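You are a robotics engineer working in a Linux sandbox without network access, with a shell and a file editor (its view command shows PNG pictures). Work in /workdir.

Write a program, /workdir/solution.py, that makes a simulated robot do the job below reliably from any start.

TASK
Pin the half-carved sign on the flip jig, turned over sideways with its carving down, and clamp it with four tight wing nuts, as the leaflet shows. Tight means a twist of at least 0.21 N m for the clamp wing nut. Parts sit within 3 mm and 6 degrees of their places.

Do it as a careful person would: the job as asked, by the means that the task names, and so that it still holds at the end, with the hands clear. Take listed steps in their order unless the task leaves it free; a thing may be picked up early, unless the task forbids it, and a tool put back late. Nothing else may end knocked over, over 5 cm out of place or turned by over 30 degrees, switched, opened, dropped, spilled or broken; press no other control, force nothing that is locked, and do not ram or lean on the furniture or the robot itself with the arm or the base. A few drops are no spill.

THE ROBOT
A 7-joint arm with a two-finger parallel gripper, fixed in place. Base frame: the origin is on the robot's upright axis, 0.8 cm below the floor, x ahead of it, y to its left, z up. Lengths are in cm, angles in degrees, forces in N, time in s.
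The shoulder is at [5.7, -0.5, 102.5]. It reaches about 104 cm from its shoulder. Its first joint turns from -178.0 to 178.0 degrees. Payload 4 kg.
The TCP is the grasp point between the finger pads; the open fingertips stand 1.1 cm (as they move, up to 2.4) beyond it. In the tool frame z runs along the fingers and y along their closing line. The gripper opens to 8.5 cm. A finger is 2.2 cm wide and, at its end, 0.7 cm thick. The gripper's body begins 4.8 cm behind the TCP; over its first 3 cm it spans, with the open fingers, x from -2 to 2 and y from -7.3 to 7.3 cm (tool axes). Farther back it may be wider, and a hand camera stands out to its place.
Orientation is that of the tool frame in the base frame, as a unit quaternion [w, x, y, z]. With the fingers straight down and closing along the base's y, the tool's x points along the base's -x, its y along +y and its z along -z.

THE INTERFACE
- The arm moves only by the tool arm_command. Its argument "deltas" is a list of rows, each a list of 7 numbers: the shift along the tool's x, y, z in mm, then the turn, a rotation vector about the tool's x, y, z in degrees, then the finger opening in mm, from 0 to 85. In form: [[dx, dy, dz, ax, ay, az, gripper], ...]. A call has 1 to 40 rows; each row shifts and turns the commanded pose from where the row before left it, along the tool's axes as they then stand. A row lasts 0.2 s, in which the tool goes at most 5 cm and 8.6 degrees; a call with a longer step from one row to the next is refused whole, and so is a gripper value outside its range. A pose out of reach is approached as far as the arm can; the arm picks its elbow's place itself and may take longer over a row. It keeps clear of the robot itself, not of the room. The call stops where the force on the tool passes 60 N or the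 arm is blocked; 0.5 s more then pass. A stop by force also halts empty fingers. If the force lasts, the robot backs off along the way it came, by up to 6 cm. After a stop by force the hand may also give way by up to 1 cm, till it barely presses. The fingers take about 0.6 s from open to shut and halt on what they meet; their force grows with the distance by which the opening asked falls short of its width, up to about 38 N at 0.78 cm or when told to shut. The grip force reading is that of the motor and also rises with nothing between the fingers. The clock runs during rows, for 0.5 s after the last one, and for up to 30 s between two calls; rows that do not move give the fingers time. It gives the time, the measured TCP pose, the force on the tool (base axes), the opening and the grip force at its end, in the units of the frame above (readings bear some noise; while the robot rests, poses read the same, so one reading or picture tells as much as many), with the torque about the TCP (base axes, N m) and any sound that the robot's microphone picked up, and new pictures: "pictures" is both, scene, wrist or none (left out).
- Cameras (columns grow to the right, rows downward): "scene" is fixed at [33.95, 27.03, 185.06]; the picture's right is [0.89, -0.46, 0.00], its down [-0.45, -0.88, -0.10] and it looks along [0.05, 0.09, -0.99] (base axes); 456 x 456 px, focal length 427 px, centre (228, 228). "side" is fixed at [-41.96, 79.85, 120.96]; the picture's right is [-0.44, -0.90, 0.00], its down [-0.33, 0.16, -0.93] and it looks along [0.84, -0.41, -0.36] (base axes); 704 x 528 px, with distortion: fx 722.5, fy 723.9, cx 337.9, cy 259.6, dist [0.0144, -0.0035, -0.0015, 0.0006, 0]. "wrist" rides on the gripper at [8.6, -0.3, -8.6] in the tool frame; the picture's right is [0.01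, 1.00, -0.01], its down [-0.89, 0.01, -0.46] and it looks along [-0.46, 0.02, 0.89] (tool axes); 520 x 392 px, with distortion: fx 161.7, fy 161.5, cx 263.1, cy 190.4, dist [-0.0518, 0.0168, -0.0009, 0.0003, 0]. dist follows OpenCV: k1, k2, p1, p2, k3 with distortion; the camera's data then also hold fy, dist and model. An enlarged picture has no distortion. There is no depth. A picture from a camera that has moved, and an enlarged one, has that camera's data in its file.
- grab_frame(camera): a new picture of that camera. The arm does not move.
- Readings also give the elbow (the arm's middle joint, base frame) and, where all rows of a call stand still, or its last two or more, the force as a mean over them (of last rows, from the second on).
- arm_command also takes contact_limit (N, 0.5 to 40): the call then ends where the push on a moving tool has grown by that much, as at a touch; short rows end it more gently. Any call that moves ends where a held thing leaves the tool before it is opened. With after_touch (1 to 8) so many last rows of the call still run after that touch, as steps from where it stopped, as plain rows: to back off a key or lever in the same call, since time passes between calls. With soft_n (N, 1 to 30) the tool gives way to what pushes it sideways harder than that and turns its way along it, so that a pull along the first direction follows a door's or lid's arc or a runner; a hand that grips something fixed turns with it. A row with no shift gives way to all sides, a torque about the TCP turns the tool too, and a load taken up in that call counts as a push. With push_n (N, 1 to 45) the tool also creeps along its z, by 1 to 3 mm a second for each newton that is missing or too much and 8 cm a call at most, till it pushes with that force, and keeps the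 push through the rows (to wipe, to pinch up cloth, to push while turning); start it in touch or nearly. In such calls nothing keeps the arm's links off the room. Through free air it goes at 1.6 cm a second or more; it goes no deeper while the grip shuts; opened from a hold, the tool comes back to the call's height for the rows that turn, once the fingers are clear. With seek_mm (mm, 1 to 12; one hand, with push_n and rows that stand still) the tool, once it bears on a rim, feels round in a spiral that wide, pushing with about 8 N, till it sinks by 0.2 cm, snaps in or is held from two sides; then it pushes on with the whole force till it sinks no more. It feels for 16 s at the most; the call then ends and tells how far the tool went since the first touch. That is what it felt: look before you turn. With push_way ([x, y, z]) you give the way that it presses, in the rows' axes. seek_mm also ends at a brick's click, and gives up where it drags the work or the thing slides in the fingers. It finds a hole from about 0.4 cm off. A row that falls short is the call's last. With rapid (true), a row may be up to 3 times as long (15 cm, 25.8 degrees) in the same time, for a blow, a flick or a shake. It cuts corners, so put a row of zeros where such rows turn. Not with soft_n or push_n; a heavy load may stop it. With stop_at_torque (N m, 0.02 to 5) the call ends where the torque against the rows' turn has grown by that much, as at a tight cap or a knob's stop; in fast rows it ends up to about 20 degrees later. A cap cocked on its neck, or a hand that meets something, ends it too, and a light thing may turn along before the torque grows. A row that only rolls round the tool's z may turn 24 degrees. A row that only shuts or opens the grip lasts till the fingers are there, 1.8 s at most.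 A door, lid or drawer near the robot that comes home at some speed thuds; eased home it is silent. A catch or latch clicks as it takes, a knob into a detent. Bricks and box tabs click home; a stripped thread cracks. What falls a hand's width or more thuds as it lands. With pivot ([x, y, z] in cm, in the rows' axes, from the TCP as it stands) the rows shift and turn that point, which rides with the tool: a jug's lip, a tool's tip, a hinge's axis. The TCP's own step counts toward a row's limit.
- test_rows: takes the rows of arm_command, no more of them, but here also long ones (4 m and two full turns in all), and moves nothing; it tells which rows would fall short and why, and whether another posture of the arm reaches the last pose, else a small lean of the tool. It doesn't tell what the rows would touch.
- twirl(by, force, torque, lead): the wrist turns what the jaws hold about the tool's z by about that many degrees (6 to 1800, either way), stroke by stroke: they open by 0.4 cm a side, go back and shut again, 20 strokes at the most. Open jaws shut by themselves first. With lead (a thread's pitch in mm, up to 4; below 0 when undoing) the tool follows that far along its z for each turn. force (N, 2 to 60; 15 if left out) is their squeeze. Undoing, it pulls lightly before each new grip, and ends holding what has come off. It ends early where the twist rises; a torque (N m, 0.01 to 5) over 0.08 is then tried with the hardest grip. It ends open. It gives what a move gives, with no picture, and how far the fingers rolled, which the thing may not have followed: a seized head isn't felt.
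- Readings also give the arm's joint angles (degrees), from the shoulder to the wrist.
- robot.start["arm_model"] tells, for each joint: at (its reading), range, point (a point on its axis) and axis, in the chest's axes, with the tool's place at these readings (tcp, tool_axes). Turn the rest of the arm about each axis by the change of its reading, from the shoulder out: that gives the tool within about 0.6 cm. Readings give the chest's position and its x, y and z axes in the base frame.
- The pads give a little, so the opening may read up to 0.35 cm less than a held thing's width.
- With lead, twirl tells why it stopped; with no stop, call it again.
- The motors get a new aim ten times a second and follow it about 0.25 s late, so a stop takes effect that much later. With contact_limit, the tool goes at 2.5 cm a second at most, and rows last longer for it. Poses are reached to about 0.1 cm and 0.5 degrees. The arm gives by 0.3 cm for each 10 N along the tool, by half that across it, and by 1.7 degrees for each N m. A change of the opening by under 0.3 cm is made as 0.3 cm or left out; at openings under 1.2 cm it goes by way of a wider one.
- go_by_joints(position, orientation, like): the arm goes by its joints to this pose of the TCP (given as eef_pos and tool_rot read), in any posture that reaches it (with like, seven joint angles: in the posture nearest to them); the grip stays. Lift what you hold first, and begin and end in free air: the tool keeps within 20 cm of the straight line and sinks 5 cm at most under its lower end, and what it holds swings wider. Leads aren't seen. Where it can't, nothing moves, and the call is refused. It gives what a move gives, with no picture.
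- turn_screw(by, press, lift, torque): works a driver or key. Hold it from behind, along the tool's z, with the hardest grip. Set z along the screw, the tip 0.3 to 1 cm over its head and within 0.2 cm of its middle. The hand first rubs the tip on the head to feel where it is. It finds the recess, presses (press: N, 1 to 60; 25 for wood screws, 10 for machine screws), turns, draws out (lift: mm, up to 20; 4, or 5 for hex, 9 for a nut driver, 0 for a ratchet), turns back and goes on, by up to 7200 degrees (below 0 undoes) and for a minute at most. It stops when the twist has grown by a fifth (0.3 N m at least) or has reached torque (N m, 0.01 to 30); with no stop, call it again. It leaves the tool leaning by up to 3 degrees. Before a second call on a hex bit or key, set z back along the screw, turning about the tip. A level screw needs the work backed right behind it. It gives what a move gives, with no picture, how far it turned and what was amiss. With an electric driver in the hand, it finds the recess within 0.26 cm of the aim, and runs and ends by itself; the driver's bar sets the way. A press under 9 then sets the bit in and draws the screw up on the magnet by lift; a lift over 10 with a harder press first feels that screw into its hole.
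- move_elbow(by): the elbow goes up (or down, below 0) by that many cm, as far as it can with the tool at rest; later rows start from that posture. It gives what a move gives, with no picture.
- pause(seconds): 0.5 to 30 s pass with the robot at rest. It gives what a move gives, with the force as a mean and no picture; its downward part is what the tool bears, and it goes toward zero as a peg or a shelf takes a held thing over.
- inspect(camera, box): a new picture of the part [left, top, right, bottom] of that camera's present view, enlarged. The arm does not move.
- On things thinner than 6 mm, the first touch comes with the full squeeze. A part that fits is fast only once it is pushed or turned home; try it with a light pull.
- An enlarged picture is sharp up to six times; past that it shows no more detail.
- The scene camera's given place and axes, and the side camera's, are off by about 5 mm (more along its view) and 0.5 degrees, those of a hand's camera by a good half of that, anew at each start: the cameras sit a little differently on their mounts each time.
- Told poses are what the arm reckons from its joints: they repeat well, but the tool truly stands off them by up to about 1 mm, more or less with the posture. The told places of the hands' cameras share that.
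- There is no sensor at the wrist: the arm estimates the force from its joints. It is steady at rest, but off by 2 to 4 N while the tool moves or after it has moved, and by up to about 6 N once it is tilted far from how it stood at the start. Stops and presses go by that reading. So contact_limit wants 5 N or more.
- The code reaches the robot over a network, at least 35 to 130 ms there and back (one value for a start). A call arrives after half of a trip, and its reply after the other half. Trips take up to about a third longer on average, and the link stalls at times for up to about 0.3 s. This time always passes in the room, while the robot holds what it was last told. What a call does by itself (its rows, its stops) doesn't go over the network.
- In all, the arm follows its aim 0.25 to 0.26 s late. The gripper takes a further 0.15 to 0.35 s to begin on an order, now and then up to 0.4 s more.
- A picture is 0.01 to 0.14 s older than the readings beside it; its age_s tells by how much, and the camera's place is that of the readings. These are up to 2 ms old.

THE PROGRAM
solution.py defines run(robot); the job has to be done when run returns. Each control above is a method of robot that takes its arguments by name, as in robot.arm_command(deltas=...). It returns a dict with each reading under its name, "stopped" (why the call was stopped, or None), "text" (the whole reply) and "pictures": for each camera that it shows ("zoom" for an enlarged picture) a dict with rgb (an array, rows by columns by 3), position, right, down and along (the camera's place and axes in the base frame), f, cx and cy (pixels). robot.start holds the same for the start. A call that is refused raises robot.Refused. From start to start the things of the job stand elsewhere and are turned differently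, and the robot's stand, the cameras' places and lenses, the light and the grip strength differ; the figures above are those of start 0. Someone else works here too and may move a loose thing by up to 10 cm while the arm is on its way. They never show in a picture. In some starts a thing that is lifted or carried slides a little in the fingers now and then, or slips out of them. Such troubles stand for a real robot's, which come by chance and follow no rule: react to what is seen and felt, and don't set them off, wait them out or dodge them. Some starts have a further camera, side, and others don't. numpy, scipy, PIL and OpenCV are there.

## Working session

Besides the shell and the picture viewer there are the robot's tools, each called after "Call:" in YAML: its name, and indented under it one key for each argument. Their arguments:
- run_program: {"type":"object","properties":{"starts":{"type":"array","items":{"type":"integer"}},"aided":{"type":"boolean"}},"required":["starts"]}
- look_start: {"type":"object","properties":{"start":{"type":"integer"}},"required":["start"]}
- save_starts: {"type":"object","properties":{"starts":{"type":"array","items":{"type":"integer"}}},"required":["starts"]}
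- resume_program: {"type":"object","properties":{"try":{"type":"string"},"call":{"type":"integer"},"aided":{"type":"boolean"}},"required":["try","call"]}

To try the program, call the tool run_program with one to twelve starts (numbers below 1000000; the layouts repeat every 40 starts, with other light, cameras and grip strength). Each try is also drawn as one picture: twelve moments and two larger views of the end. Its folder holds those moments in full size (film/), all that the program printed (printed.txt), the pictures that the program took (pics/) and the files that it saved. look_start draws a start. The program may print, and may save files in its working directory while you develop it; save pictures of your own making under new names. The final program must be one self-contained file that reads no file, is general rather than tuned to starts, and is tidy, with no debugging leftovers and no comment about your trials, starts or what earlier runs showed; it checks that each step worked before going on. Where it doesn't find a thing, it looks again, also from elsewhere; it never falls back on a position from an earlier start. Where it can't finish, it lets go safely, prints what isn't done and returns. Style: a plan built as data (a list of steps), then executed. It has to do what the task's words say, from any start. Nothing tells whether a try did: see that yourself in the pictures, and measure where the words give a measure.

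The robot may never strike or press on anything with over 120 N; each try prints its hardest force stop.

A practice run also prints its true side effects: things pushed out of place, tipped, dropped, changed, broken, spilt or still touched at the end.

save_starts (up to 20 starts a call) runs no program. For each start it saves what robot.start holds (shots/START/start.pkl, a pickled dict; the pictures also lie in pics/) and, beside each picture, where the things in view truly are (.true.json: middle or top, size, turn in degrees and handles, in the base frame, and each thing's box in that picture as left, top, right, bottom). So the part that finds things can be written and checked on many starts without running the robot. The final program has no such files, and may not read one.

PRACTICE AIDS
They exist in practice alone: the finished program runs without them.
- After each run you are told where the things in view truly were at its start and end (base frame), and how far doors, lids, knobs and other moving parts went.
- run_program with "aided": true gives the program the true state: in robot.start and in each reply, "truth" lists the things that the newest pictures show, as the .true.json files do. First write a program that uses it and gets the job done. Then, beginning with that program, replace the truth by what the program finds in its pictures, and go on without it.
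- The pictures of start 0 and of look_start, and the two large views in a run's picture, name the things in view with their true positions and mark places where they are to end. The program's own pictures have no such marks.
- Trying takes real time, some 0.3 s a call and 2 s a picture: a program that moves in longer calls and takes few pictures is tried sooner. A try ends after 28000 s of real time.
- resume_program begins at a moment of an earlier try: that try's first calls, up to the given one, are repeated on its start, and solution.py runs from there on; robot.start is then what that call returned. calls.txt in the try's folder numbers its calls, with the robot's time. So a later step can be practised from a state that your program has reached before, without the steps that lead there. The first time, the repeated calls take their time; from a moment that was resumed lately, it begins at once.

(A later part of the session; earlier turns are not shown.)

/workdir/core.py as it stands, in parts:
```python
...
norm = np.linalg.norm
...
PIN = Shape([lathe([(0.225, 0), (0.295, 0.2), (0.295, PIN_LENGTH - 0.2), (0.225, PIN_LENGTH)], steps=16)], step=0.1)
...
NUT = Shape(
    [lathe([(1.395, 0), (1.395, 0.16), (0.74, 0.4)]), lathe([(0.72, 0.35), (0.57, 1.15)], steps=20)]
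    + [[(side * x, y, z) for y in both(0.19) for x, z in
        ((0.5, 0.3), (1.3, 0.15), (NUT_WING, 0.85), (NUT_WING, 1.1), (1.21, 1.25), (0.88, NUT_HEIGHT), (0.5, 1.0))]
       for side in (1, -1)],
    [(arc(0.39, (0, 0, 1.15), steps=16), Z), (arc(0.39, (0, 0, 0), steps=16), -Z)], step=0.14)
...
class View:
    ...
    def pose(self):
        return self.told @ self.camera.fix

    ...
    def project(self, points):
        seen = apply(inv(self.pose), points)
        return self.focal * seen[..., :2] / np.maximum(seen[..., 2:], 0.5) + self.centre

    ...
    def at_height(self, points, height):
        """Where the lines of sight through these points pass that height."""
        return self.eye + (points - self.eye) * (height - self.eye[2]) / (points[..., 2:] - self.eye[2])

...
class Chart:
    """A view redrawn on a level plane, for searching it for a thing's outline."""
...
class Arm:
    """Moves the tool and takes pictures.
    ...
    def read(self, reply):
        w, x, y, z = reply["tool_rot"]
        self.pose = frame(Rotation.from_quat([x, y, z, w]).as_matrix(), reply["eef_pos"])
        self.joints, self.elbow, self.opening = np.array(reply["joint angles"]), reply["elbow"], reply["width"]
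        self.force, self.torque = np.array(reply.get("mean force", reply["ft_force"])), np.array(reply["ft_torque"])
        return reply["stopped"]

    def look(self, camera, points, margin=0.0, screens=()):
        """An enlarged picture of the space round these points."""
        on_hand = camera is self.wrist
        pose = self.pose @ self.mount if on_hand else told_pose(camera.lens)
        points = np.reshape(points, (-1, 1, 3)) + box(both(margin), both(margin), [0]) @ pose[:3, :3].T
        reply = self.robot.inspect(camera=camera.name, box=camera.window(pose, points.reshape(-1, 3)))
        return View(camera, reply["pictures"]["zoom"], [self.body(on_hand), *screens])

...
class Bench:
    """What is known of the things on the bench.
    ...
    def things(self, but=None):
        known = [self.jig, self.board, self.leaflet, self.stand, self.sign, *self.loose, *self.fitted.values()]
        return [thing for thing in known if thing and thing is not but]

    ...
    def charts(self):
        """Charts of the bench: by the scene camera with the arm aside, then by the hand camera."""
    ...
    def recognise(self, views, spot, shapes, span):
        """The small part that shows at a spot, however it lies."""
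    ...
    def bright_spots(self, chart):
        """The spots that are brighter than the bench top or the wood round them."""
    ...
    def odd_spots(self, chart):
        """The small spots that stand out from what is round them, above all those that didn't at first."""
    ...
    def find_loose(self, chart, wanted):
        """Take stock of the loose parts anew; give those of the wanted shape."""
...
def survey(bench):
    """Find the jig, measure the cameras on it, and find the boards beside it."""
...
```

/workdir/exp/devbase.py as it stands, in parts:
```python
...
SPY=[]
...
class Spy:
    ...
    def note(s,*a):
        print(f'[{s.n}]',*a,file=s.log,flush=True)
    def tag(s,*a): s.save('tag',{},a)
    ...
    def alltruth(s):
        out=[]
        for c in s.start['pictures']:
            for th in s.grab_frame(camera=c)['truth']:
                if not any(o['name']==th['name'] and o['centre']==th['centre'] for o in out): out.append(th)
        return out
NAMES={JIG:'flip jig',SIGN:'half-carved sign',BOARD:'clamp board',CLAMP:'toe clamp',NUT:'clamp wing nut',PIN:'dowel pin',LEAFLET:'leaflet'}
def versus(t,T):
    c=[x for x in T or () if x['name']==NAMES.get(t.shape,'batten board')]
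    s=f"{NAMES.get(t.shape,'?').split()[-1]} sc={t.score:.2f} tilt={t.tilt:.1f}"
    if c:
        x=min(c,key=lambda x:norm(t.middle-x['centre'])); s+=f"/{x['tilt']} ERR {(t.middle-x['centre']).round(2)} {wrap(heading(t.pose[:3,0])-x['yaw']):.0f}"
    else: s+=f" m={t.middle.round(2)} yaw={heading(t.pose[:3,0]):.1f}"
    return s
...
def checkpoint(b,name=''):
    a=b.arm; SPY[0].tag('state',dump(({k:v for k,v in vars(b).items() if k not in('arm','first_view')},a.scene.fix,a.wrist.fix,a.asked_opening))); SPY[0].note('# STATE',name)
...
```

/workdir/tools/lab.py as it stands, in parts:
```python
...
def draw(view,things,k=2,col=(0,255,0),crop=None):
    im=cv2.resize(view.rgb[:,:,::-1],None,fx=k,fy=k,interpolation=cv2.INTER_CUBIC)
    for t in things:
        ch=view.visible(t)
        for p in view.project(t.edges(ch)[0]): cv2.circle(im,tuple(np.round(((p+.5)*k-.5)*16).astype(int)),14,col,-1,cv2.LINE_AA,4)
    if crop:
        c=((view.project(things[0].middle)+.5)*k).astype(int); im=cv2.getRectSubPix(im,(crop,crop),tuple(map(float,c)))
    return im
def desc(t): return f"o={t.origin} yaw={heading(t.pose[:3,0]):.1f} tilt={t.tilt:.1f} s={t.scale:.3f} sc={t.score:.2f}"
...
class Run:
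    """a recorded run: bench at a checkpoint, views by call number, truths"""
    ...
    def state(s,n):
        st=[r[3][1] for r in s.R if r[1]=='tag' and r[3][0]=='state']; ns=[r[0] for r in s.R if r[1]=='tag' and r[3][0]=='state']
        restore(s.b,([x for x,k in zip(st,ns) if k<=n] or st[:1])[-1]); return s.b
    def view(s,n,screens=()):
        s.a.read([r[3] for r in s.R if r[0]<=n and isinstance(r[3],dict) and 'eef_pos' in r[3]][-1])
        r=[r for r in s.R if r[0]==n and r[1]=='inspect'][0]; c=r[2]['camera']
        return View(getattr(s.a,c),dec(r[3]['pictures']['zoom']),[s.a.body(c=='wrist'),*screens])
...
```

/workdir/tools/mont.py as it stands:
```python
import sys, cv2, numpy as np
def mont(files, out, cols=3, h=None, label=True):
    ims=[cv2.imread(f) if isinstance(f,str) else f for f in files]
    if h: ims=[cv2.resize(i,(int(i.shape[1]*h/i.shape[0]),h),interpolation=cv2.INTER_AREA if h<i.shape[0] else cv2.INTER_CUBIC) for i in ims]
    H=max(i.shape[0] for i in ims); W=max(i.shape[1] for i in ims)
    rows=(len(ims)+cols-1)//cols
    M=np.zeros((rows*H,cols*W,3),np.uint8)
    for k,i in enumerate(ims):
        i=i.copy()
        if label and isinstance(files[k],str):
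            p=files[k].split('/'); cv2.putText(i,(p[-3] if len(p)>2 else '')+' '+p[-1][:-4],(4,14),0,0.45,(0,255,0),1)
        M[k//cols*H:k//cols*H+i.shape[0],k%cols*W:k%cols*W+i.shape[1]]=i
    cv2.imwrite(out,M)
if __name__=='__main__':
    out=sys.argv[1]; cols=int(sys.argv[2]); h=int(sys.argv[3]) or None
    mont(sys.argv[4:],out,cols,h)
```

View /workdir/runs/040_start33/film.png

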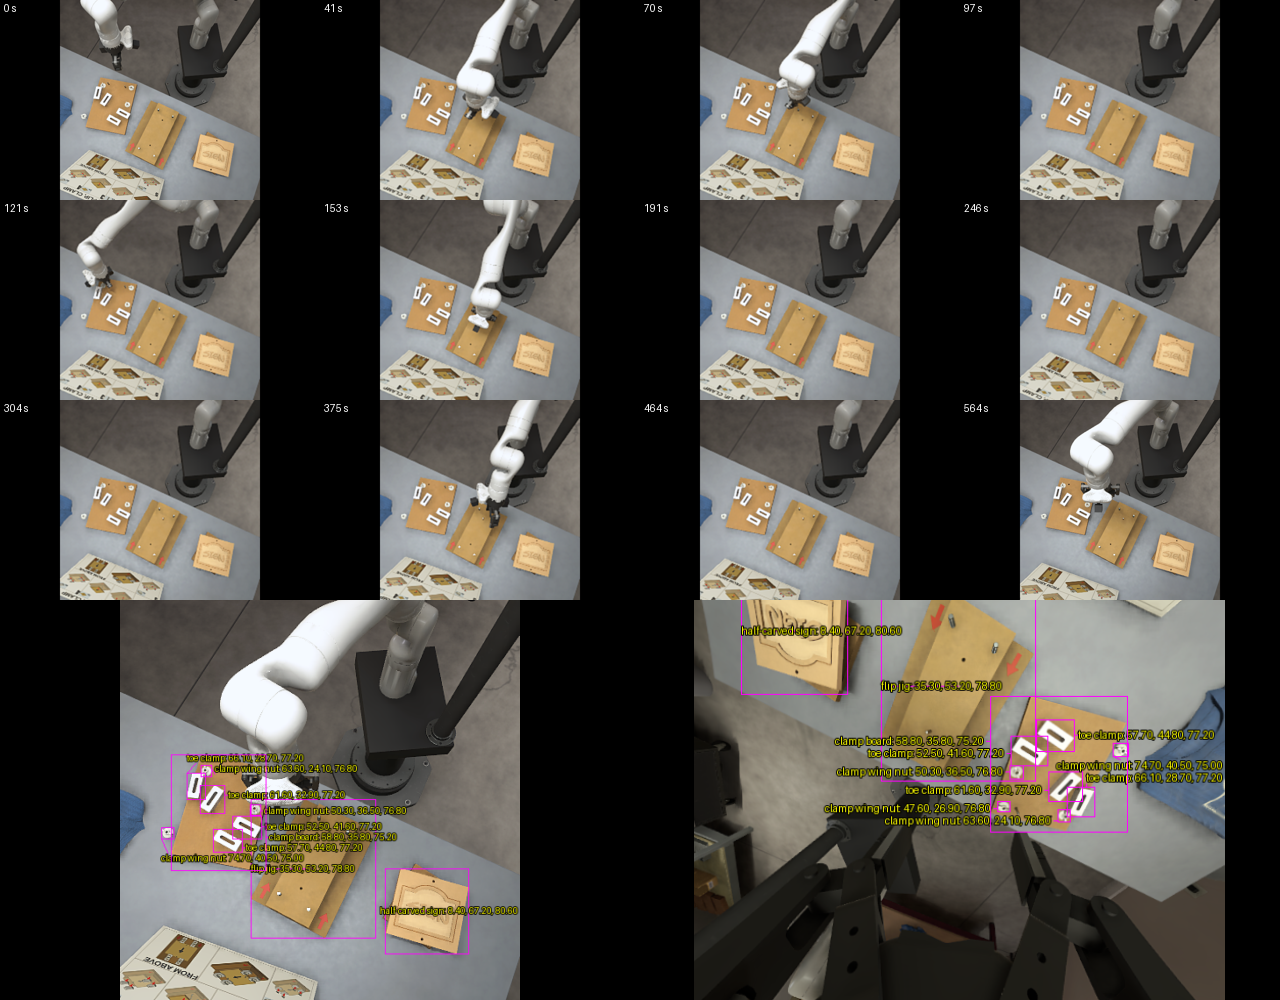

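View /workdir/runs/040_start31/film.png

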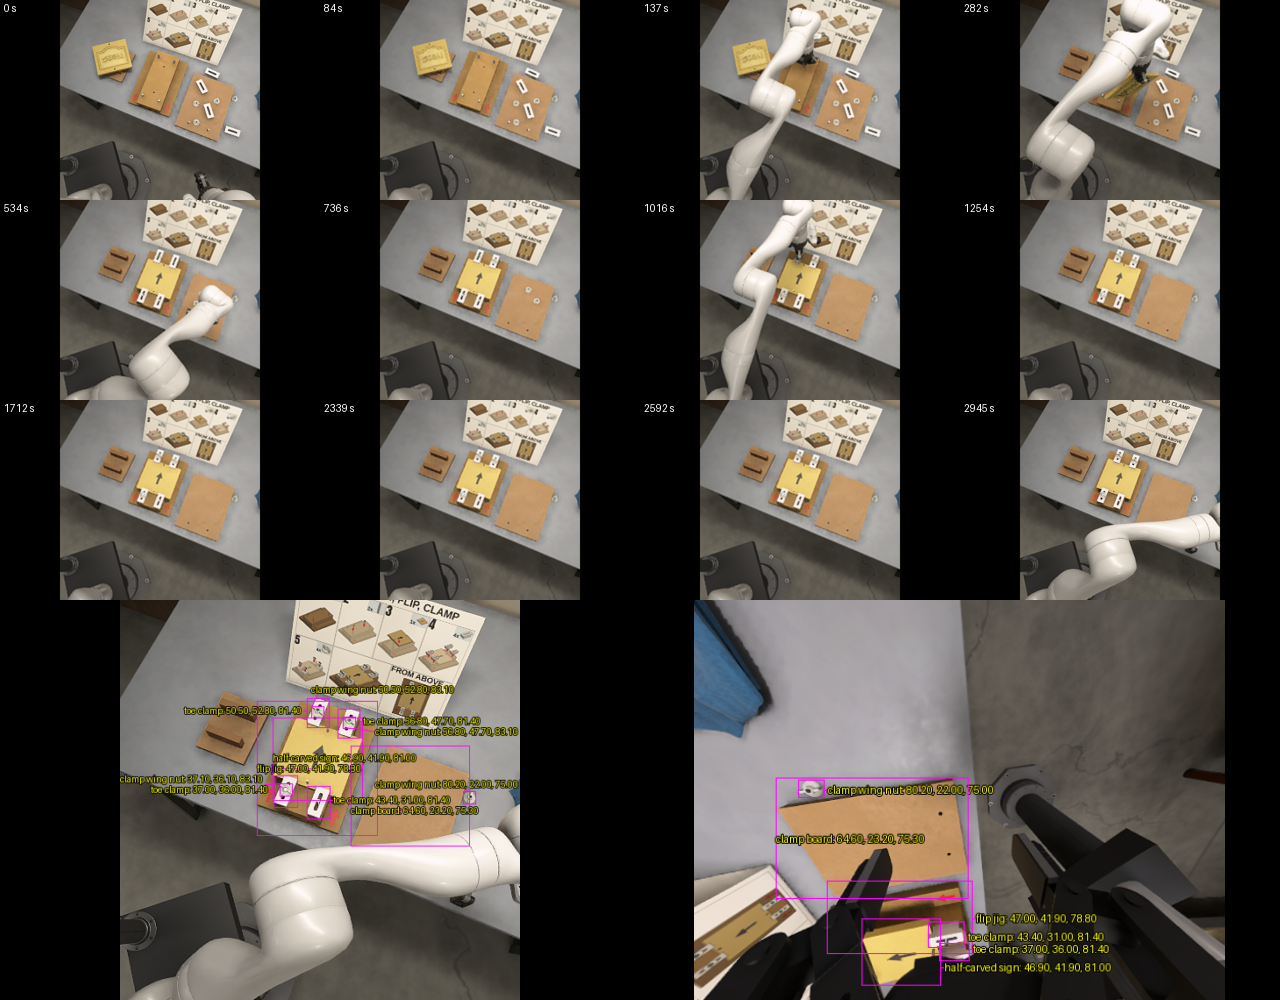

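```bash
cd /workdir; cp solution.py exp/final_040.py; cp -r src src_040; cat build.py; ls tools exp; cat tools/lab.py tools/rec.py; ls src; nproc
```

```text
import glob,sys
sys.path.append('/workdir/tools')
src=''.join(open(f).read() for f in sorted(glob.glob('/workdir/src/*.py')))
open('/workdir/core.py','w').write(src)
extra=''
if len(sys.argv)==1:
    import re
    src=re.sub(r'(?m)^ *((DEBUG|CHECK|checkpoint|RESUME|report)\(|robot = Spy).*\n','',src)
for f in sys.argv[1:]:
    if ':' in f:
        from rec import records
        run,n=f.split(':'); extra+='STATE='+repr([r[3][1] for r in records(run) if r[1]=='tag' and r[3][0]=='state' and r[0]<=int(n)][-1])+'\n'
    else: extra+=open(f).read()+'\n'
open('/workdir/solution.py','w').write(src.rstrip('\n')+'\n'+('\n\n'+extra if extra else ''))
exp:
collect.py
devbase.py
final_040.py
lib0.py
t_cap.py
t_clamp.py
t_drop.py
t_mast.py
t_nut.py
t_pin.py
t_push.py
t_redo.py
t_sign.py
t_small.py
t_spin.py
t_stand.py
t_survey.py

tools:
callno.py
calls.sh
ed.py
final.py
g.sh
lab.py
margins.py
mont.py
moves.py
notes.sh
pic.py
rec.py
show.py
showf.py
slips.py
stat.py
track.py
truth.py
tune.py
import sys,os,time; sys.path[:0]=['/workdir','/workdir/tools']
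import glob
exec(''.join(open(f).read() for f in sorted(glob.glob('/workdir/src/*.py'))))
from rec import records,dec,shots,start as rstart,truths
from mont import mont
np.set_printoptions(precision=3, suppress=True, linewidth=200)
class Fake:
    def __init__(s,st): s.start=st
    def inspect(s,camera,box): return {'pictures':{'zoom':s.start['pictures'][camera]}}
class Lab:
    def __init__(s,name):
        s.R=records(name); s.S=shots(s.R); s.arm=Arm(Fake(rstart(s.R))); T=truths(s.R); s.T=T[0] if T else None
        for sh in s.S:
            sh['view']=View(getattr(s.arm,sh['cam']),sh['pic'],[Thing((hand_shape if sh['cam']=='scene' else fingers_shape)(round(sh['opening'],1)),sh['pose'])]); sh['view'].rgb=sh['pic']['rgb']
    def g(s,n): return [t for t in s.T if t['name']==n]
    def views(s,tag,cam=None): return [sh['view'] for sh in s.S if sh['tag']==tag and cam in (None,sh['cam'])]
    @property
    def scale(s): return s.g('flip jig')[0]['size'][1]/28
    def jig(s):
        J=s.g('flip jig')[0]; return Thing(JIG,standing([*J['centre'][:2],J['foot_top_z'][0]+JIG_HEIGHT*s.scale],J['yaw']),s.scale)
def draw(view,things,k=2,col=(0,255,0),crop=None):
    im=cv2.resize(view.rgb[:,:,::-1],None,fx=k,fy=k,interpolation=cv2.INTER_CUBIC)
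    for t in things:
        ch=view.visible(t)
        for p in view.project(t.edges(ch)[0]): cv2.circle(im,tuple(np.round(((p+.5)*k-.5)*16).astype(int)),14,col,-1,cv2.LINE_AA,4)
    if crop:
        c=((view.project(things[0].middle)+.5)*k).astype(int); im=cv2.getRectSubPix(im,(crop,crop),tuple(map(float,c)))
    return im
def desc(t): return f"o={t.origin} yaw={heading(t.pose[:3,0]):.1f} tilt={t.tilt:.1f} s={t.scale:.3f} sc={t.score:.2f}"
def fixd(c): return f"{c.fix[:3,3]} {Rotation.from_matrix(c.fix[:3,:3]).as_rotvec(degrees=True)}"
def calib(L):
    j=L.jig(); V=L.views('jigw'); w=L.arm.wrist
    P=L.views('pads')[0]; sh=[s for s in L.S if s['tag']=='pads'][0]; P.screens=[]
    pads=Thing(pads_shape(6.025),sh['pose']); res=[]
    for a,b in product((-.4,0,.4),repeat=2):
        w.fix=shift((a,b,0)); adjust([(pads,P)],{w:w.doubt},.25); res.append((rate(pads,[P]),w.fix))
    w.fix=max(res,key=lambda r:r[0])[1]
    for k in range(3): adjust([(j,v) for v in V]+[(pads,P)],{j:slack(1,1,0.1,2,.0001),w:w.doubt},.4 if k<2 else .2)
    W=L.views('jig'); js=best_of([fit(j.at(shift((a,b,0))@j.pose),W,slack(1,1,1,2),.6) for a,b in product((-1,0,1),repeat=2)])
    L.arm.scene.fix=inv(W[0].told)@j.pose@inv(js.pose)@W[0].told
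    L.J=j; return j
def guess(L,t):
    sh={'toe clamp':CLAMP,'clamp wing nut':NUT,'dowel pin':PIN}[t['name']]
    th=Thing(sh,standing(np.zeros(3),t['yaw']),L.scale); th.pose=shift(t['centre']-th.middle)@th.pose; return th
_d=open('/workdir/exp/devbase.py').read(); exec(_d[_d.index('NAMES='):])
class Replay:
    """moves are replayed in order; inspects take the nearest recorded box before the next move"""
    class Refused(Exception): pass
    def __init__(s,name):
        s.R=[r for r in records(name)]; s.T=(truths(s.R) or [None])[0]; s.R=[r for r in s.R if r[1] not in('tag','grab_frame')]; s.start=rstart(s.R); s.i=1; s.n=0
    def inspect(s,camera,box):
        j=s.i; c=[]
        while j<len(s.R) and s.R[j][1] in('inspect','test_rows'):
            if s.R[j][2].get('camera')==camera: c.append(s.R[j])
            j+=1
        r=min(c,key=lambda r:np.abs(np.array(r[2]['box'])-box).sum()); s.n=r[0]
        return {'pictures':{'zoom':dec(r[3]['pictures']['zoom'])}}
    def __getattr__(s,name):
        def call(**kw):
            while s.R[s.i][1]!=name: s.i+=1
            r=s.R[s.i]; s.i+=1; s.n=r[0]
            if isinstance(r[3],str): raise s.Refused(r[3])
            return r[3]
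        return call
_vi=View.__init__
def _vinit(s,c,p,*a): _vi(s,c,p,*a); s.rgb=p['rgb']
View.__init__=_vinit
def DEBUG(*a): print('#',*a)
def CHECK(*a): pass
def checkpoint(*a): pass
def truebench(st):
    import pickle
    from truth import truth
    T=truth(st); T2=truth(st+40 if st<40 else st-40); g=lambda n:[t for t in T if t['name']==n] or [t for t in T2 if t['name']==n]
    b=Bench(Arm(Fake(pickle.load(open(f'/workdir/shots/{st}/start.pkl','rb')))))
    J=g('flip jig')[0]; s=b.scale=J['size'][1]/28; b.level=J['foot_top_z'][0]
    b.jig=Thing(JIG,standing([*J['centre'][:2],b.level+JIG_HEIGHT*s],J['yaw']),s)
    def mk(sh,t,sc=s,dy=0):
        th=Thing(sh,standing(np.zeros(3),t['yaw']+dy),sc); th.pose=shift(t['centre']-th.middle)@th.pose; return th
    b.board=mk(BOARD,g('clamp board')[0]) if g('clamp board') else None; b.sign=mk(SIGN,g('half-carved sign')[0])
    b.stand=mk(stand_shape(5.7),g('batten board')[0],1) if g('batten board') else Thing(stand_shape(5.7), standing([*b.sign.origin[:2], b.level], heading(b.sign.origin) - 120))
    if g('leaflet'): b.leaflet=mk(LEAFLET,g('leaflet')[0],1)
    b.loose=[mk(CLAMP,t,s,180) for t in g('toe clamp')]+[mk(NUT,t) for t in g('clamp wing nut')]
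    return b
class Run:
    """a recorded run: bench at a checkpoint, views by call number, truths"""
    def __init__(s,name,n=10**6):
        s.R=records(name); s.a=Arm(Fake(rstart(s.R))); s.b=Bench(s.a); s.state(n)
    def state(s,n):
        st=[r[3][1] for r in s.R if r[1]=='tag' and r[3][0]=='state']; ns=[r[0] for r in s.R if r[1]=='tag' and r[3][0]=='state']
        restore(s.b,([x for x,k in zip(st,ns) if k<=n] or st[:1])[-1]); return s.b
    def view(s,n,screens=()):
        s.a.read([r[3] for r in s.R if r[0]<=n and isinstance(r[3],dict) and 'eef_pos' in r[3]][-1])
        r=[r for r in s.R if r[0]==n and r[1]=='inspect'][0]; c=r[2]['camera']
        return View(getattr(s.a,c),dec(r[3]['pictures']['zoom']),[s.a.body(c=='wrist'),*screens])
    def true(s,name,n=10**6):
        for r in s.R[::-1]:
            if r[0]<=n and isinstance(r[3],dict):
                c=[t for t in r[3].get('truth') or () if t['name']==name]
                if c: return c
import pickle,cv2,numpy as np
def records(path):
    if not path.endswith('.pkl'): path=f'/workdir/runs/{path}/rec.pkl'
    out=[]
    with open(path,'rb') as f:
        while True:
            try: out.append(pickle.load(f))
            except (EOFError,pickle.UnpicklingError): break
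    return out
def dec(p):
    p=dict(p)
    if p['rgb'].ndim<3: p['rgb']=cv2.imdecode(p['rgb'],1)
    return p
def shots(R):
    out=[]
    for i,(n,name,kw,r) in enumerate(R):
        if name=='tag' and r[0]=='shot':
            out.append(dict(n=n,tag=r[1],cam=r[2],pose=r[3],opening=r[4],pic=dec(R[i-1][3]['pictures']['zoom'])))
    return out
def start(R):
    s=dict(R[0][3]); s['pictures']={c:dec(p) for c,p in s['pictures'].items()}; return s
def truths(R): return [r[1] for n,name,kw,r in R if name=='tag' and r[0]=='truth']
00_head.py
10_geometry.py
20_models.py
30_vision.py
40_arm.py
50_bench.py
60_parts.py
65_pins.py
70_sign.py
75_clamps.py
80_nuts.py
90_plan.py
2
```

```bash
cd /workdir && cat exp/devbase.py; cat exp/t_survey.py; cat exp/t_small.py; grep -n "DEBUG\|CHECK\|checkpoint\|RESUME\|report(\|Spy" src/50_bench.py src/60_parts.py src/90_plan.py; ls runs | wc -l; du -sh runs; df -h /workdir | tail -1
```

```text
import time, pickle, os, sys
SPY=[]
def DEBUG(*a): SPY[0].note("#",*[np.round(x,2) if isinstance(x,(list,float,np.ndarray)) else x for x in a])
np.set_printoptions(precision=3, suppress=True, linewidth=200)
class Spy:
    def __init__(s,robot):
        SPY.append(s); s.r=robot; s.start=robot.start; s.Refused=robot.Refused; s.n=0; s.t0=time.time(); s.truth=robot.start.get('truth'); s.log=open('log.txt','w'); s.last=robot.start
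        s.start=dict(robot.start); s.start['pictures']=dict(s.start.get('pictures',{}))
        for c in ('scene','wrist'):
            if c not in s.start['pictures']: s.start['pictures'][c]=robot.grab_frame(camera=c)['pictures'][c]; s.n+=1
        s.rec=open('rec.pkl','wb'); s.save('start',{},s.start)
    def save(s,name,kw,r):
        if isinstance(r,dict):
            r=dict(r); r['pictures']={c:{**p,'rgb':cv2.imencode('.jpg',p['rgb'],[cv2.IMWRITE_JPEG_QUALITY,97,cv2.IMWRITE_JPEG_SAMPLING_FACTOR,cv2.IMWRITE_JPEG_SAMPLING_FACTOR_444])[1]} for c,p in r.get('pictures',{}).items()}
        pickle.dump((s.n,name,kw,r),s.rec); s.rec.flush()
    def note(s,*a):
        print(f'[{s.n}]',*a,file=s.log,flush=True)
    def tag(s,*a): s.save('tag',{},a)
    def __getattr__(s,name):
        def call(**kw):
            s.n+=1
            try: r=getattr(s.r,name)(**kw)
            except s.Refused as e:
                s.note('REFUSED',name,e); s.save(name,kw,str(e)); raise
            if r.get('truth'): s.truth=r['truth']
            s.save(name,kw,r)
            if 'eef_pos' in r:
                s.last=r
                o={k:v for k,v in kw.items() if k not in('deltas','position','orientation','like')}
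                x={k:v for k,v in r.items() if k not in('text','truth','pictures','chest position','chest axes','elbow','tool_rot','stopped','clock','eef_pos','ft_force','ft_torque','width','finger_force','joint angles','mean force') and not k.startswith(('joints allow','stopped'))}
                s.note('   .',name[:3],len(kw.get('deltas',())),o or '',f"t={r['clock']}/{time.time()-s.t0:.0f}",r['eef_pos'],'F',r['ft_force'],'M',r['ft_torque'],'w',r['width'],'q',[round(q) for q in r['joint angles']],(r['stopped'] or '')[:70],x or '')
            return r
        return call
    def alltruth(s):
        out=[]
        for c in s.start['pictures']:
            for th in s.grab_frame(camera=c)['truth']:
                if not any(o['name']==th['name'] and o['centre']==th['centre'] for o in out): out.append(th)
        return out
NAMES={JIG:'flip jig',SIGN:'half-carved sign',BOARD:'clamp board',CLAMP:'toe clamp',NUT:'clamp wing nut',PIN:'dowel pin',LEAFLET:'leaflet'}
def versus(t,T):
    c=[x for x in T or () if x['name']==NAMES.get(t.shape,'batten board')]
    s=f"{NAMES.get(t.shape,'?').split()[-1]} sc={t.score:.2f} tilt={t.tilt:.1f}"
    if c:
        x=min(c,key=lambda x:norm(t.middle-x['centre'])); s+=f"/{x['tilt']} ERR {(t.middle-x['centre']).round(2)} {wrap(heading(t.pose[:3,0])-x['yaw']):.0f}"
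    else: s+=f" m={t.middle.round(2)} yaw={heading(t.pose[:3,0]):.1f}"
    return s
SHAPES=dict(JIG=JIG,SIGN=SIGN,BOARD=BOARD,CLAMP=CLAMP,NUT=NUT,PIN=PIN,LEAFLET=LEAFLET)
def dump(x):
    if isinstance(x,Shape): return ('S',next((k for k,v in SHAPES.items() if v is x),None) or [s.tolist() for s in x.solids])
    if isinstance(x,Thing): return ('T',dump(x.shape),x.pose.tolist(),float(x.scale),float(x.score))
    if isinstance(x,np.ndarray): return ('A',x.tolist())
    if isinstance(x,dict): return ('D',[(dump(k),dump(v)) for k,v in x.items()])
    if isinstance(x,(list,tuple,set)): return (type(x).__name__,[dump(v) for v in x])
    return ('V',x.item() if isinstance(x,np.generic) else x)
def load(x):
    k=x[0]
    if k=='S': return SHAPES[x[1]] if isinstance(x[1],str) else Shape(x[1],step=2.0)
    if k=='T': t=Thing(load(x[1]),np.array(x[2]),x[3]); t.score=x[4]; return t
    if k=='A': return np.array(x[1])
    if k=='D': return {load(a):load(b) for a,b in x[1]}
    if k=='V': return x[1]
    return dict(list=list,tuple=tuple,set=set)[k](load(v) for v in x[1])
def checkpoint(b,name=''):
    a=b.arm; SPY[0].tag('state',dump(({k:v for k,v in vars(b).items() if k not in('arm','first_view')},a.scene.fix,a.wrist.fix,a.asked_opening))); SPY[0].note('# STATE',name)
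def restore(b,st):
    a=b.arm; d,a.scene.fix,a.wrist.fix,a.asked_opening=load(st); vars(b).update(d)
def CHECK(*things):
    for t in things: SPY[0].note('# CHECK',versus(t,SPY[0].truth))
def report(b,*shapes,camera='scene'):
    r=SPY[0]
    if r.truth is None: return
    T=r.grab_frame(camera=camera)['truth']; J=[t for t in T if t['name']=='flip jig']
    P=inv(standing([*J[0]['centre'][:2],J[0]['foot_top_z'][0]+JIG_HEIGHT*b.scale],heading(b.jig.pose[:3,0]))) if J else inv(b.jig.pose)
    for t in T:
        p=apply(P,t['centre'])/b.scale
        if t['name'] in [NAMES[s] for s in shapes] and (abs(p[0])<9 and abs(p[1])<14): r.note('# TRUE',t['name'].split()[-1],p.round(2) if t not in J else (t['centre']-b.jig.middle).round(2),round(wrap(t['yaw']-heading(b.jig.pose[:3,0]))),t['tilt'],{k:v for k,v in t.items() if k not in('name','centre','yaw','tilt','size','foot_top_z','box')} or '')
def RESUME(b,left):
    if 'STATE' in globals():
        restore(b,STATE); n=globals().get('SKIP') or 2+len(b.fitted); del left[:n]
    if 'HOOK' in globals(): HOOK(b,left)
def run(robot):
    r=Spy(robot); a=Arm(r); b=Bench(a)
    survey(b); T=r.alltruth(); r.tag('truth',T)
    r.note('# scale',b.scale,[t['size'][1]/28 for t in T if t['name']=='flip jig'],b.level,[t['foot_top_z'][0] for t in T if t['name']=='flip jig'])
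    ch=next(b.charts()); n=r.n
    b.find_loose(ch,PIN); r.note('# looks',r.n-n)
    for t in b.things(): r.note('#',versus(t,T))
def run(robot):
    r=Spy(robot); a=Arm(r); a.asked_opening=0
    home=frame(a.pose[:3,:3],(54.70,32.73,82.85))
    def rel(): return (a.pose[:3,3]-home[:3,3]+.2*Z).round(2)
    def to(g):
        a.step(g)
        for k in range(4):
            if a.miss(g)<.06: break
            a.step(between(a.pose,g,.5 if a.miss(g)<.2 else 1))
    for off,ang,seek in ((.08,0,0),(.12,180,0),(.15,90,0),(.18,270,0),(.22,0,0),(.15,0,2),(.2,90,2),(.2,200,3)):
        to(shift(off*toward(ang))@home); s0=rel()
        o=dict(push_n=14)
        if seek: o['seek_mm']=seek
        st=a.command([[0]*6]*12,**o)
        r.note('#',off,ang,seek,'from',s0,'to',rel(),a.force,st,[l for l in r.last['text'].split('\n') if 'touch' in l or 'sank' in l or 'seek' in l])
        a.step(shift(1.4*Z)@a.pose)
src/50_bench.py:294:        DEBUG('found'); CHECK(*self.loose); checkpoint(self, 'found')
src/60_parts.py:100:    DEBUG('examined', [rate(found, [view]) for view in views]); CHECK(found); checkpoint(bench, 'examined')
src/60_parts.py:331:    DEBUG('held', found.score, (found.origin - part.origin) @ arm.pose[:3, :3], found.tilt)
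src/60_parts.py:349:    DEBUG('whole', whole.score, jig.score, jig.to_base(bench.jig.to_own(point)) - point)
src/90_plan.py:40:            checkpoint(bench, step.name)
src/90_plan.py:44:            DEBUG('TROUBLE', str(trouble) if isinstance(trouble, Trouble) else 'CRASH ' + __import__('traceback').format_exc()); checkpoint(bench, 'trouble')
src/90_plan.py:62:    robot = Spy(robot)
src/90_plan.py:65:    RESUME(bench, left)
src/90_plan.py:69:    report(bench, PIN, SIGN, CLAMP, NUT, camera='wrist')
182
11G	runs
/dev/vda        252G   13G   69G  16% /
```

```bash
cd /workdir && cat > exp/t_find.py <<'EOF'
_rec=Bench.recognise
def _recv(s,views,spot,shapes,span):
    p=_rec(s,views,spot,shapes,span); T=SPY[0].T
    x=min(T,key=lambda x:norm(spot[:2]-x['centre'][:2]))
    SPY[0].note('# look',spot.round(1),[NAMES[k].split()[-1] for k in shapes],'near',x['name'],round(norm(spot[:2]-x['centre'][:2]),1),'->',p and versus(p,T))
    return p
Bench.recognise=_recv
def run(robot):
    r=Spy(robot); a=Arm(r); b=Bench(a)
    survey(b)
    ch=next(b.charts()); T=r.T=r.alltruth(); r.tag('truth',T); checkpoint(b,'surveyed'); n=r.n
    r.note('# scale',b.scale,[t['size'][1]/28 for t in T if t['name']=='flip jig'],b.level,[t['foot_top_z'][0] for t in T if t['name']=='flip jig'])
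    b.find_loose(ch,PIN); r.note('# looks',r.n-n)
    for t in b.things(): r.note('# HAVE',versus(t,T))
    for t in T:
        if t['name'] in ('clamp wing nut','dowel pin','toe clamp'):
            a.look(a.scene,np.array(t['centre']),6.5); r.tag('truelook',t)
EOF
python3 build.py exp/devbase.py exp/t_find.py
```

```text
(no output)
```

Call:
run_program:
  starts: [31,33]
  aided: true

```text
start 31: the program ran to its end; ended at 89 s after 106 calls; force stops 0; side effects: none; picture: runs/041_start31/film.png
truly, at the start (base frame, cm): flip jig middle [46.9, 41.9, 78.8], turned -39.0 degrees; half-carved sign middle [28.5, 60.7, 80.4], turned -4.0 degrees; dowel pin middle [53.7, 17.7, 77.0], turned -93.0 degrees; dowel pin middle [61.1, 11.5, 77.0], turned 6.0 degrees; toe clamp middle [66.0, 32.5, 77.2], turned -174.0 degrees; toe clamp middle [72.0, 7.3, 75.4], turned 52.0 degrees; toe clamp middle [74.3, 38.0, 75.4], turned 45.0 degrees; toe clamp middle [64.6, 19.9, 77.2], turned 175.0 degrees; clamp wing nut middle [60.7, 25.5, 76.8], turned -34.0 degrees; clamp wing nut middle [57.3, 16.8, 76.8], turned -37.0 degrees; clamp wing nut middle [80.2, 22.0, 75.0], turned -132.0 degrees; clamp wing nut middle [70.6, 23.4, 76.8], turned -128.0 degrees
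truly, at the end (base frame, cm): flip jig middle [46.9, 41.9, 78.8], turned -39.0 degrees; half-carved sign middle [28.5, 60.7, 80.4], turned -4.0 degrees; dowel pin middle [53.7, 17.7, 77.0], turned -93.0 degrees; dowel pin middle [61.1, 11.5, 77.0], turned 6.0 degrees; toe clamp middle [66.0, 32.5, 77.2], turned -174.0 degrees; toe clamp middle [72.0, 7.3, 75.4], turned 52.0 degrees; toe clamp middle [74.3, 38.0, 75.4], turned 45.0 degrees; toe clamp middle [64.6, 19.9, 77.2], turned 175.0 degrees; clamp wing nut middle [60.7, 25.5, 76.8], turned -34.0 degrees; clamp wing nut middle [57.3, 16.8, 76.8], turned -37.0 degrees; clamp wing nut middle [80.2, 22.0, 75.0], turned -132.0 degrees; clamp wing nut middle [70.6, 23.4, 76.8], turned -128.0 degrees

start 33: the program ran to its end; ended at 59 s after 61 calls; force stops 0; side effects: none; picture: runs/041_start33/film.png
truly, at the start (base frame, cm): flip jig middle [35.6, 53.7, 78.8], turned 149.0 degrees; half-carved sign middle [8.4, 67.2, 80.6], turned 159.0 degrees; dowel pin middle [51.0, 26.2, 77.0], turned 86.0 degrees; dowel pin middle [60.3, 23.5, 77.0], turned -169.0 degrees; toe clamp middle [52.5, 41.6, 77.2], turned -123.0 degrees; toe clamp middle [66.1, 28.7, 77.2], turned 167.0 degrees; toe clamp middle [57.7, 44.8, 77.2], turned 57.0 degrees; toe clamp middle [61.6, 32.9, 77.2], turned 145.0 degrees; clamp wing nut middle [47.6, 26.9, 76.8], turned -26.0 degrees; clamp wing nut middle [50.3, 36.5, 76.8], turned -71.0 degrees; clamp wing nut middle [74.7, 40.5, 75.0], turned 152.0 degrees; clamp wing nut middle [63.6, 24.1, 76.8], turned 94.0 degrees; clamp board middle [58.8, 35.8, 75.2], turned -16.0 degrees
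truly, at the end (base frame, cm): flip jig middle [35.6, 53.7, 78.8], turned 149.0 degrees; half-carved sign middle [8.4, 67.2, 80.6], turned 159.0 degrees; dowel pin middle [51.0, 26.2, 77.0], turned 86.0 degrees; dowel pin middle [60.3, 23.5, 77.0], turned -169.0 degrees; toe clamp middle [52.5, 41.6, 77.2], turned -123.0 degrees; toe clamp middle [66.1, 28.7, 77.2], turned 167.0 degrees; toe clamp middle [57.7, 44.8, 77.2], turned 57.0 degrees; toe clamp middle [61.6, 32.9, 77.2], turned 145.0 degrees; clamp wing nut middle [47.6, 26.9, 76.8], turned -26.0 degrees; clamp wing nut middle [50.3, 36.5, 76.8], turned -71.0 degrees; clamp wing nut middle [74.7, 40.5, 75.0], turned 152.0 degrees; clamp wing nut middle [63.6, 24.1, 76.8], turned 94.0 degrees
```

```bash
cd /workdir && grep "# look\|HAVE\|scale" runs/041_start31/log.txt | cut -c1-170 | awk 'NR<16 || /nut [0-2]\.. ->/ || !/None/'; echo; grep "# look\|HAVE\|scale" runs/041_start33/log.txt | cut -c1-170
```

```text
[33] # scale 1.070069593718197 [1.0678571428571428] 74.17848645113958 [74.3]
[34] # look [65.3 22.4 77. ] ['clamp', 'nut'] near toe clamp 2.6 -> clamp sc=0.88 tilt=1.6/0 ERR [ 0.19 -0.13 -0.17] -179
[35] # look [66.5 35.3 77. ] ['clamp', 'nut'] near toe clamp 2.8 -> clamp sc=0.89 tilt=1.2/0 ERR [ 0.19 -0.13 -0.18] 180
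[36] # look [70.4 23.2 77. ] ['clamp', 'nut'] near clamp wing nut 0.3 -> nut sc=0.76 tilt=1.1/0 ERR [ 0.19 -0.13 -0.14] 179
[37] # look [60.3 25.2 77. ] ['clamp', 'nut'] near clamp wing nut 0.5 -> nut sc=0.76 tilt=0.9/0 ERR [ 0.09 -0.13 -0.14] -179
[38] # look [70.6  8.9 75.2] ['clamp', 'nut'] near toe clamp 2.1 -> clamp sc=0.91 tilt=1.8/0 ERR [ 0.29 -0.27 -0.17] 180
[39] # look [73.  40.2 75.2] ['clamp', 'nut'] near toe clamp 2.5 -> clamp sc=0.92 tilt=1.0/0 ERR [ 0.19 -0.13 -0.18] 179
[40] # look [57.6 16.6 77. ] ['nut'] near clamp wing nut 0.3 -> nut sc=0.76 tilt=0.8/0 ERR [ 0.14 -0.18 -0.14] -180
[41] # look [67.3 22.  77. ] ['nut'] near toe clamp 3.4 -> None
[42] # look [68.5 34.1 77. ] ['nut'] near toe clamp 2.9 -> None
[43] # look [66.9 17.  77. ] ['nut'] near toe clamp 3.7 -> None
[44] # look [68.8 29.8 77. ] ['nut'] near toe clamp 3.9 -> None
[45] # look [77.4 38.6 75.2] ['nut'] near toe clamp 3.1 -> None
[46] # look [62.2 25.5 77. ] ['nut'] near clamp wing nut 1.5 -> nut sc=0.75 tilt=0.7/0 ERR [ 0.09 -0.13 -0.14] -179
[47] # look [68.6 42.9 75.2] ['nut'] near toe clamp 7.5 -> None
[48] # look [72.3 22.8 77. ] ['nut'] near clamp wing nut 1.8 -> nut sc=0.75 tilt=1.1/0 ERR [ 0.19 -0.13 -0.14] 180
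[52] # look [60.7 27.1 77. ] ['nut'] near clamp wing nut 1.6 -> nut sc=0.76 tilt=0.9/0 ERR [ 0.09 -0.13 -0.14] -179
[96] # looks 63
[96] # HAVE jig sc=0.00 tilt=0.0/0 ERR [-0.04 -0.14 -0.13] 0
[96] # HAVE board sc=0.78 tilt=0.0 m=[64.73 23.03 75.09] yaw=-40.2
[96] # HAVE leaflet sc=0.74 tilt=0.0 m=[67.27 60.14 87.46] yaw=-36.9
[96] # HAVE ? sc=0.00 tilt=0.0 m=[28.35 60.67 77.03] yaw=-36.9
[96] # HAVE sign sc=0.93 tilt=0.0/0 ERR [-0.15 -0.03 -0.18] 0
[96] # HAVE clamp sc=0.92 tilt=1.0/0 ERR [ 0.19 -0.13 -0.18] 179
[96] # HAVE clamp sc=0.91 tilt=1.8/0 ERR [ 0.29 -0.27 -0.17] 180
[96] # HAVE clamp sc=0.89 tilt=1.2/0 ERR [ 0.19 -0.13 -0.18] 180
[96] # HAVE clamp sc=0.88 tilt=1.6/0 ERR [ 0.19 -0.13 -0.17] -179
[96] # HAVE nut sc=0.76 tilt=1.1/0 ERR [ 0.19 -0.13 -0.14] 179
[96] # HAVE nut sc=0.76 tilt=0.9/0 ERR [ 0.09 -0.13 -0.14] -179
[96] # HAVE nut sc=0.76 tilt=0.8/0 ERR [ 0.14 -0.18 -0.14] -180
[96] # HAVE pin sc=0.73 tilt=0.4/0 ERR [ 0.09 -0.21 -0.15] -46
[96] # HAVE pin sc=0.71 tilt=0.4/0 ERR [ 0.06 -0.17 -0.15] 53

[35] # scale 1.0799976163167513 [1.082142857142857] 74.30680648871642 [74.3]
[36] # look [63.3 34.9 77.1] ['clamp', 'nut'] near toe clamp 2.6 -> clamp sc=0.84 tilt=0.2/0 ERR [-0.01  0.16 -0.  ] 180
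[37] # look [54.7 40.  77.1] ['clamp', 'nut'] near toe clamp 2.8 -> clamp sc=0.91 tilt=5.3/0 ERR [-0.09  0.   -0.01] 0
[38] # look [55.9 46.2 77.1] ['clamp', 'nut'] near toe clamp 2.3 -> clamp sc=0.94 tilt=2.3/0 ERR [-0.09  0.1  -0.  ] 180
[39] # look [64.9 25.9 77.1] ['clamp', 'nut'] near clamp wing nut 2.2 -> clamp sc=0.88 tilt=0.6/0 ERR [-0.03  0.16 -0.  ] -180
[40] # look [50.1 36.8 77.1] ['nut'] near clamp wing nut 0.4 -> nut sc=0.69 tilt=0.3/0 ERR [-0.06  0.12  0.04] -179
[41] # look [47.7 27.5 77.1] ['nut'] near clamp wing nut 0.6 -> nut sc=0.67 tilt=1.4/0 ERR [-0.03  0.11  0.03] -180
[42] # look [63.3 24.4 77.1] ['nut'] near clamp wing nut 0.4 -> nut sc=0.63 tilt=1.0/0 ERR [-0.07  0.2   0.04] -0
[43] # look [67.4 25.6 75.3] ['nut'] near toe clamp 3.3 -> None
[44] # look [67.8 28.4 75.3] ['nut'] near toe clamp 1.7 -> None
[45] # look [64.5 32.9 77.1] ['nut'] near toe clamp 2.9 -> None
[46] # look [69.  30.8 75.3] ['nut'] near toe clamp 3.5 -> None
[47] # look [74.5 40.7 75.3] ['nut'] near clamp wing nut 0.3 -> nut sc=0.70 tilt=0.3/0 ERR [-0.06  0.2  -0.  ] -1
[51] # looks 16
[51] # HAVE jig sc=0.00 tilt=0.0/0 ERR [0.   0.05 0.04] 0
[51] # HAVE board sc=0.84 tilt=0.0 m=[58.79 35.92 75.22] yaw=-16.2
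[51] # HAVE leaflet sc=0.47 tilt=0.0 m=[28.26 32.35 87.74] yaw=-30.7
[51] # HAVE ? sc=0.00 tilt=0.0 m=[ 8.32 67.23 77.16] yaw=-30.7
[51] # HAVE sign sc=0.94 tilt=0.0/0 ERR [-0.08  0.03  0.47] 0
[51] # HAVE clamp sc=0.94 tilt=2.3/0 ERR [-0.09  0.1  -0.  ] 180
[51] # HAVE clamp sc=0.91 tilt=5.3/0 ERR [-0.09  0.   -0.01] 0
[51] # HAVE clamp sc=0.88 tilt=0.6/0 ERR [-0.03  0.16 -0.  ] -180
[51] # HAVE clamp sc=0.84 tilt=0.2/0 ERR [-0.01  0.16 -0.  ] 180
[51] # HAVE nut sc=0.70 tilt=0.3/0 ERR [-0.06  0.2  -0.  ] -1
[51] # HAVE nut sc=0.69 tilt=0.3/0 ERR [-0.06  0.12  0.04] -179
[51] # HAVE nut sc=0.67 tilt=1.4/0 ERR [-0.03  0.11  0.03] -180
[51] # HAVE nut sc=0.63 tilt=1.0/0 ERR [-0.07  0.2   0.04] -0
[51] # HAVE pin sc=0.69 tilt=0.1/0 ERR [-0.04  0.14  0.01] -102
[51] # HAVE pin sc=0.63 tilt=0.2/0 ERR [-0.01  0.16  0.01] 153
```

```bash
cd /workdir && cat > /tmp/a.py <<'EOF'
exec(open('/workdir/tools/lab.py').read())
R=Run('041_start31',33); b=R.b
n=[r[0] for r in R.R if r[1]=='inspect' and r[0]<=33][-1]
v=R.view(n); mid=v.at_height(v.eye+v.pose[:3,2],b.level); ch=Chart(v,mid,80,.4)
im=draw(v,[b.leaflet,b.board],2)
for k,s in enumerate(b.bright_spots(ch)): cv2.circle(im,tuple((v.project(s)*2).astype(int)),6,(0,0,255),1)
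b=R.state(97)
for k,s in enumerate(b.odd_spots(ch)): cv2.circle(im,tuple((v.project(s)*2).astype(int)),9,(255,0,0),1)
R2=Run('041_start33',35); b2=R2.b
n=[r[0] for r in R2.R if r[1]=='inspect' and r[0]<=35][-1]
v2=R2.view(n); im2=draw(v2,[b2.leaflet,b2.board],2)
mont([im,im2],'/workdir/view/m.png',2,760)
for i,r in enumerate(R.R):
    if r[1]=='tag' and r[3][0]=='truelook' and r[3][1]['centre'][0]>79:
        w=R.view(r[0],b.things()); p=b.recognise([w],np.array(r[3][1]['centre']),[NUT],3); print(p and desc(p)); cv2.imwrite('/workdir/view/n.png',w.rgb[:,:,::-1])
EOF
python3 /tmp/a.py
```

```text
o=[80.539 21.802 74.178] yaw=48.5 tilt=1.5 s=1.070 sc=0.71
```

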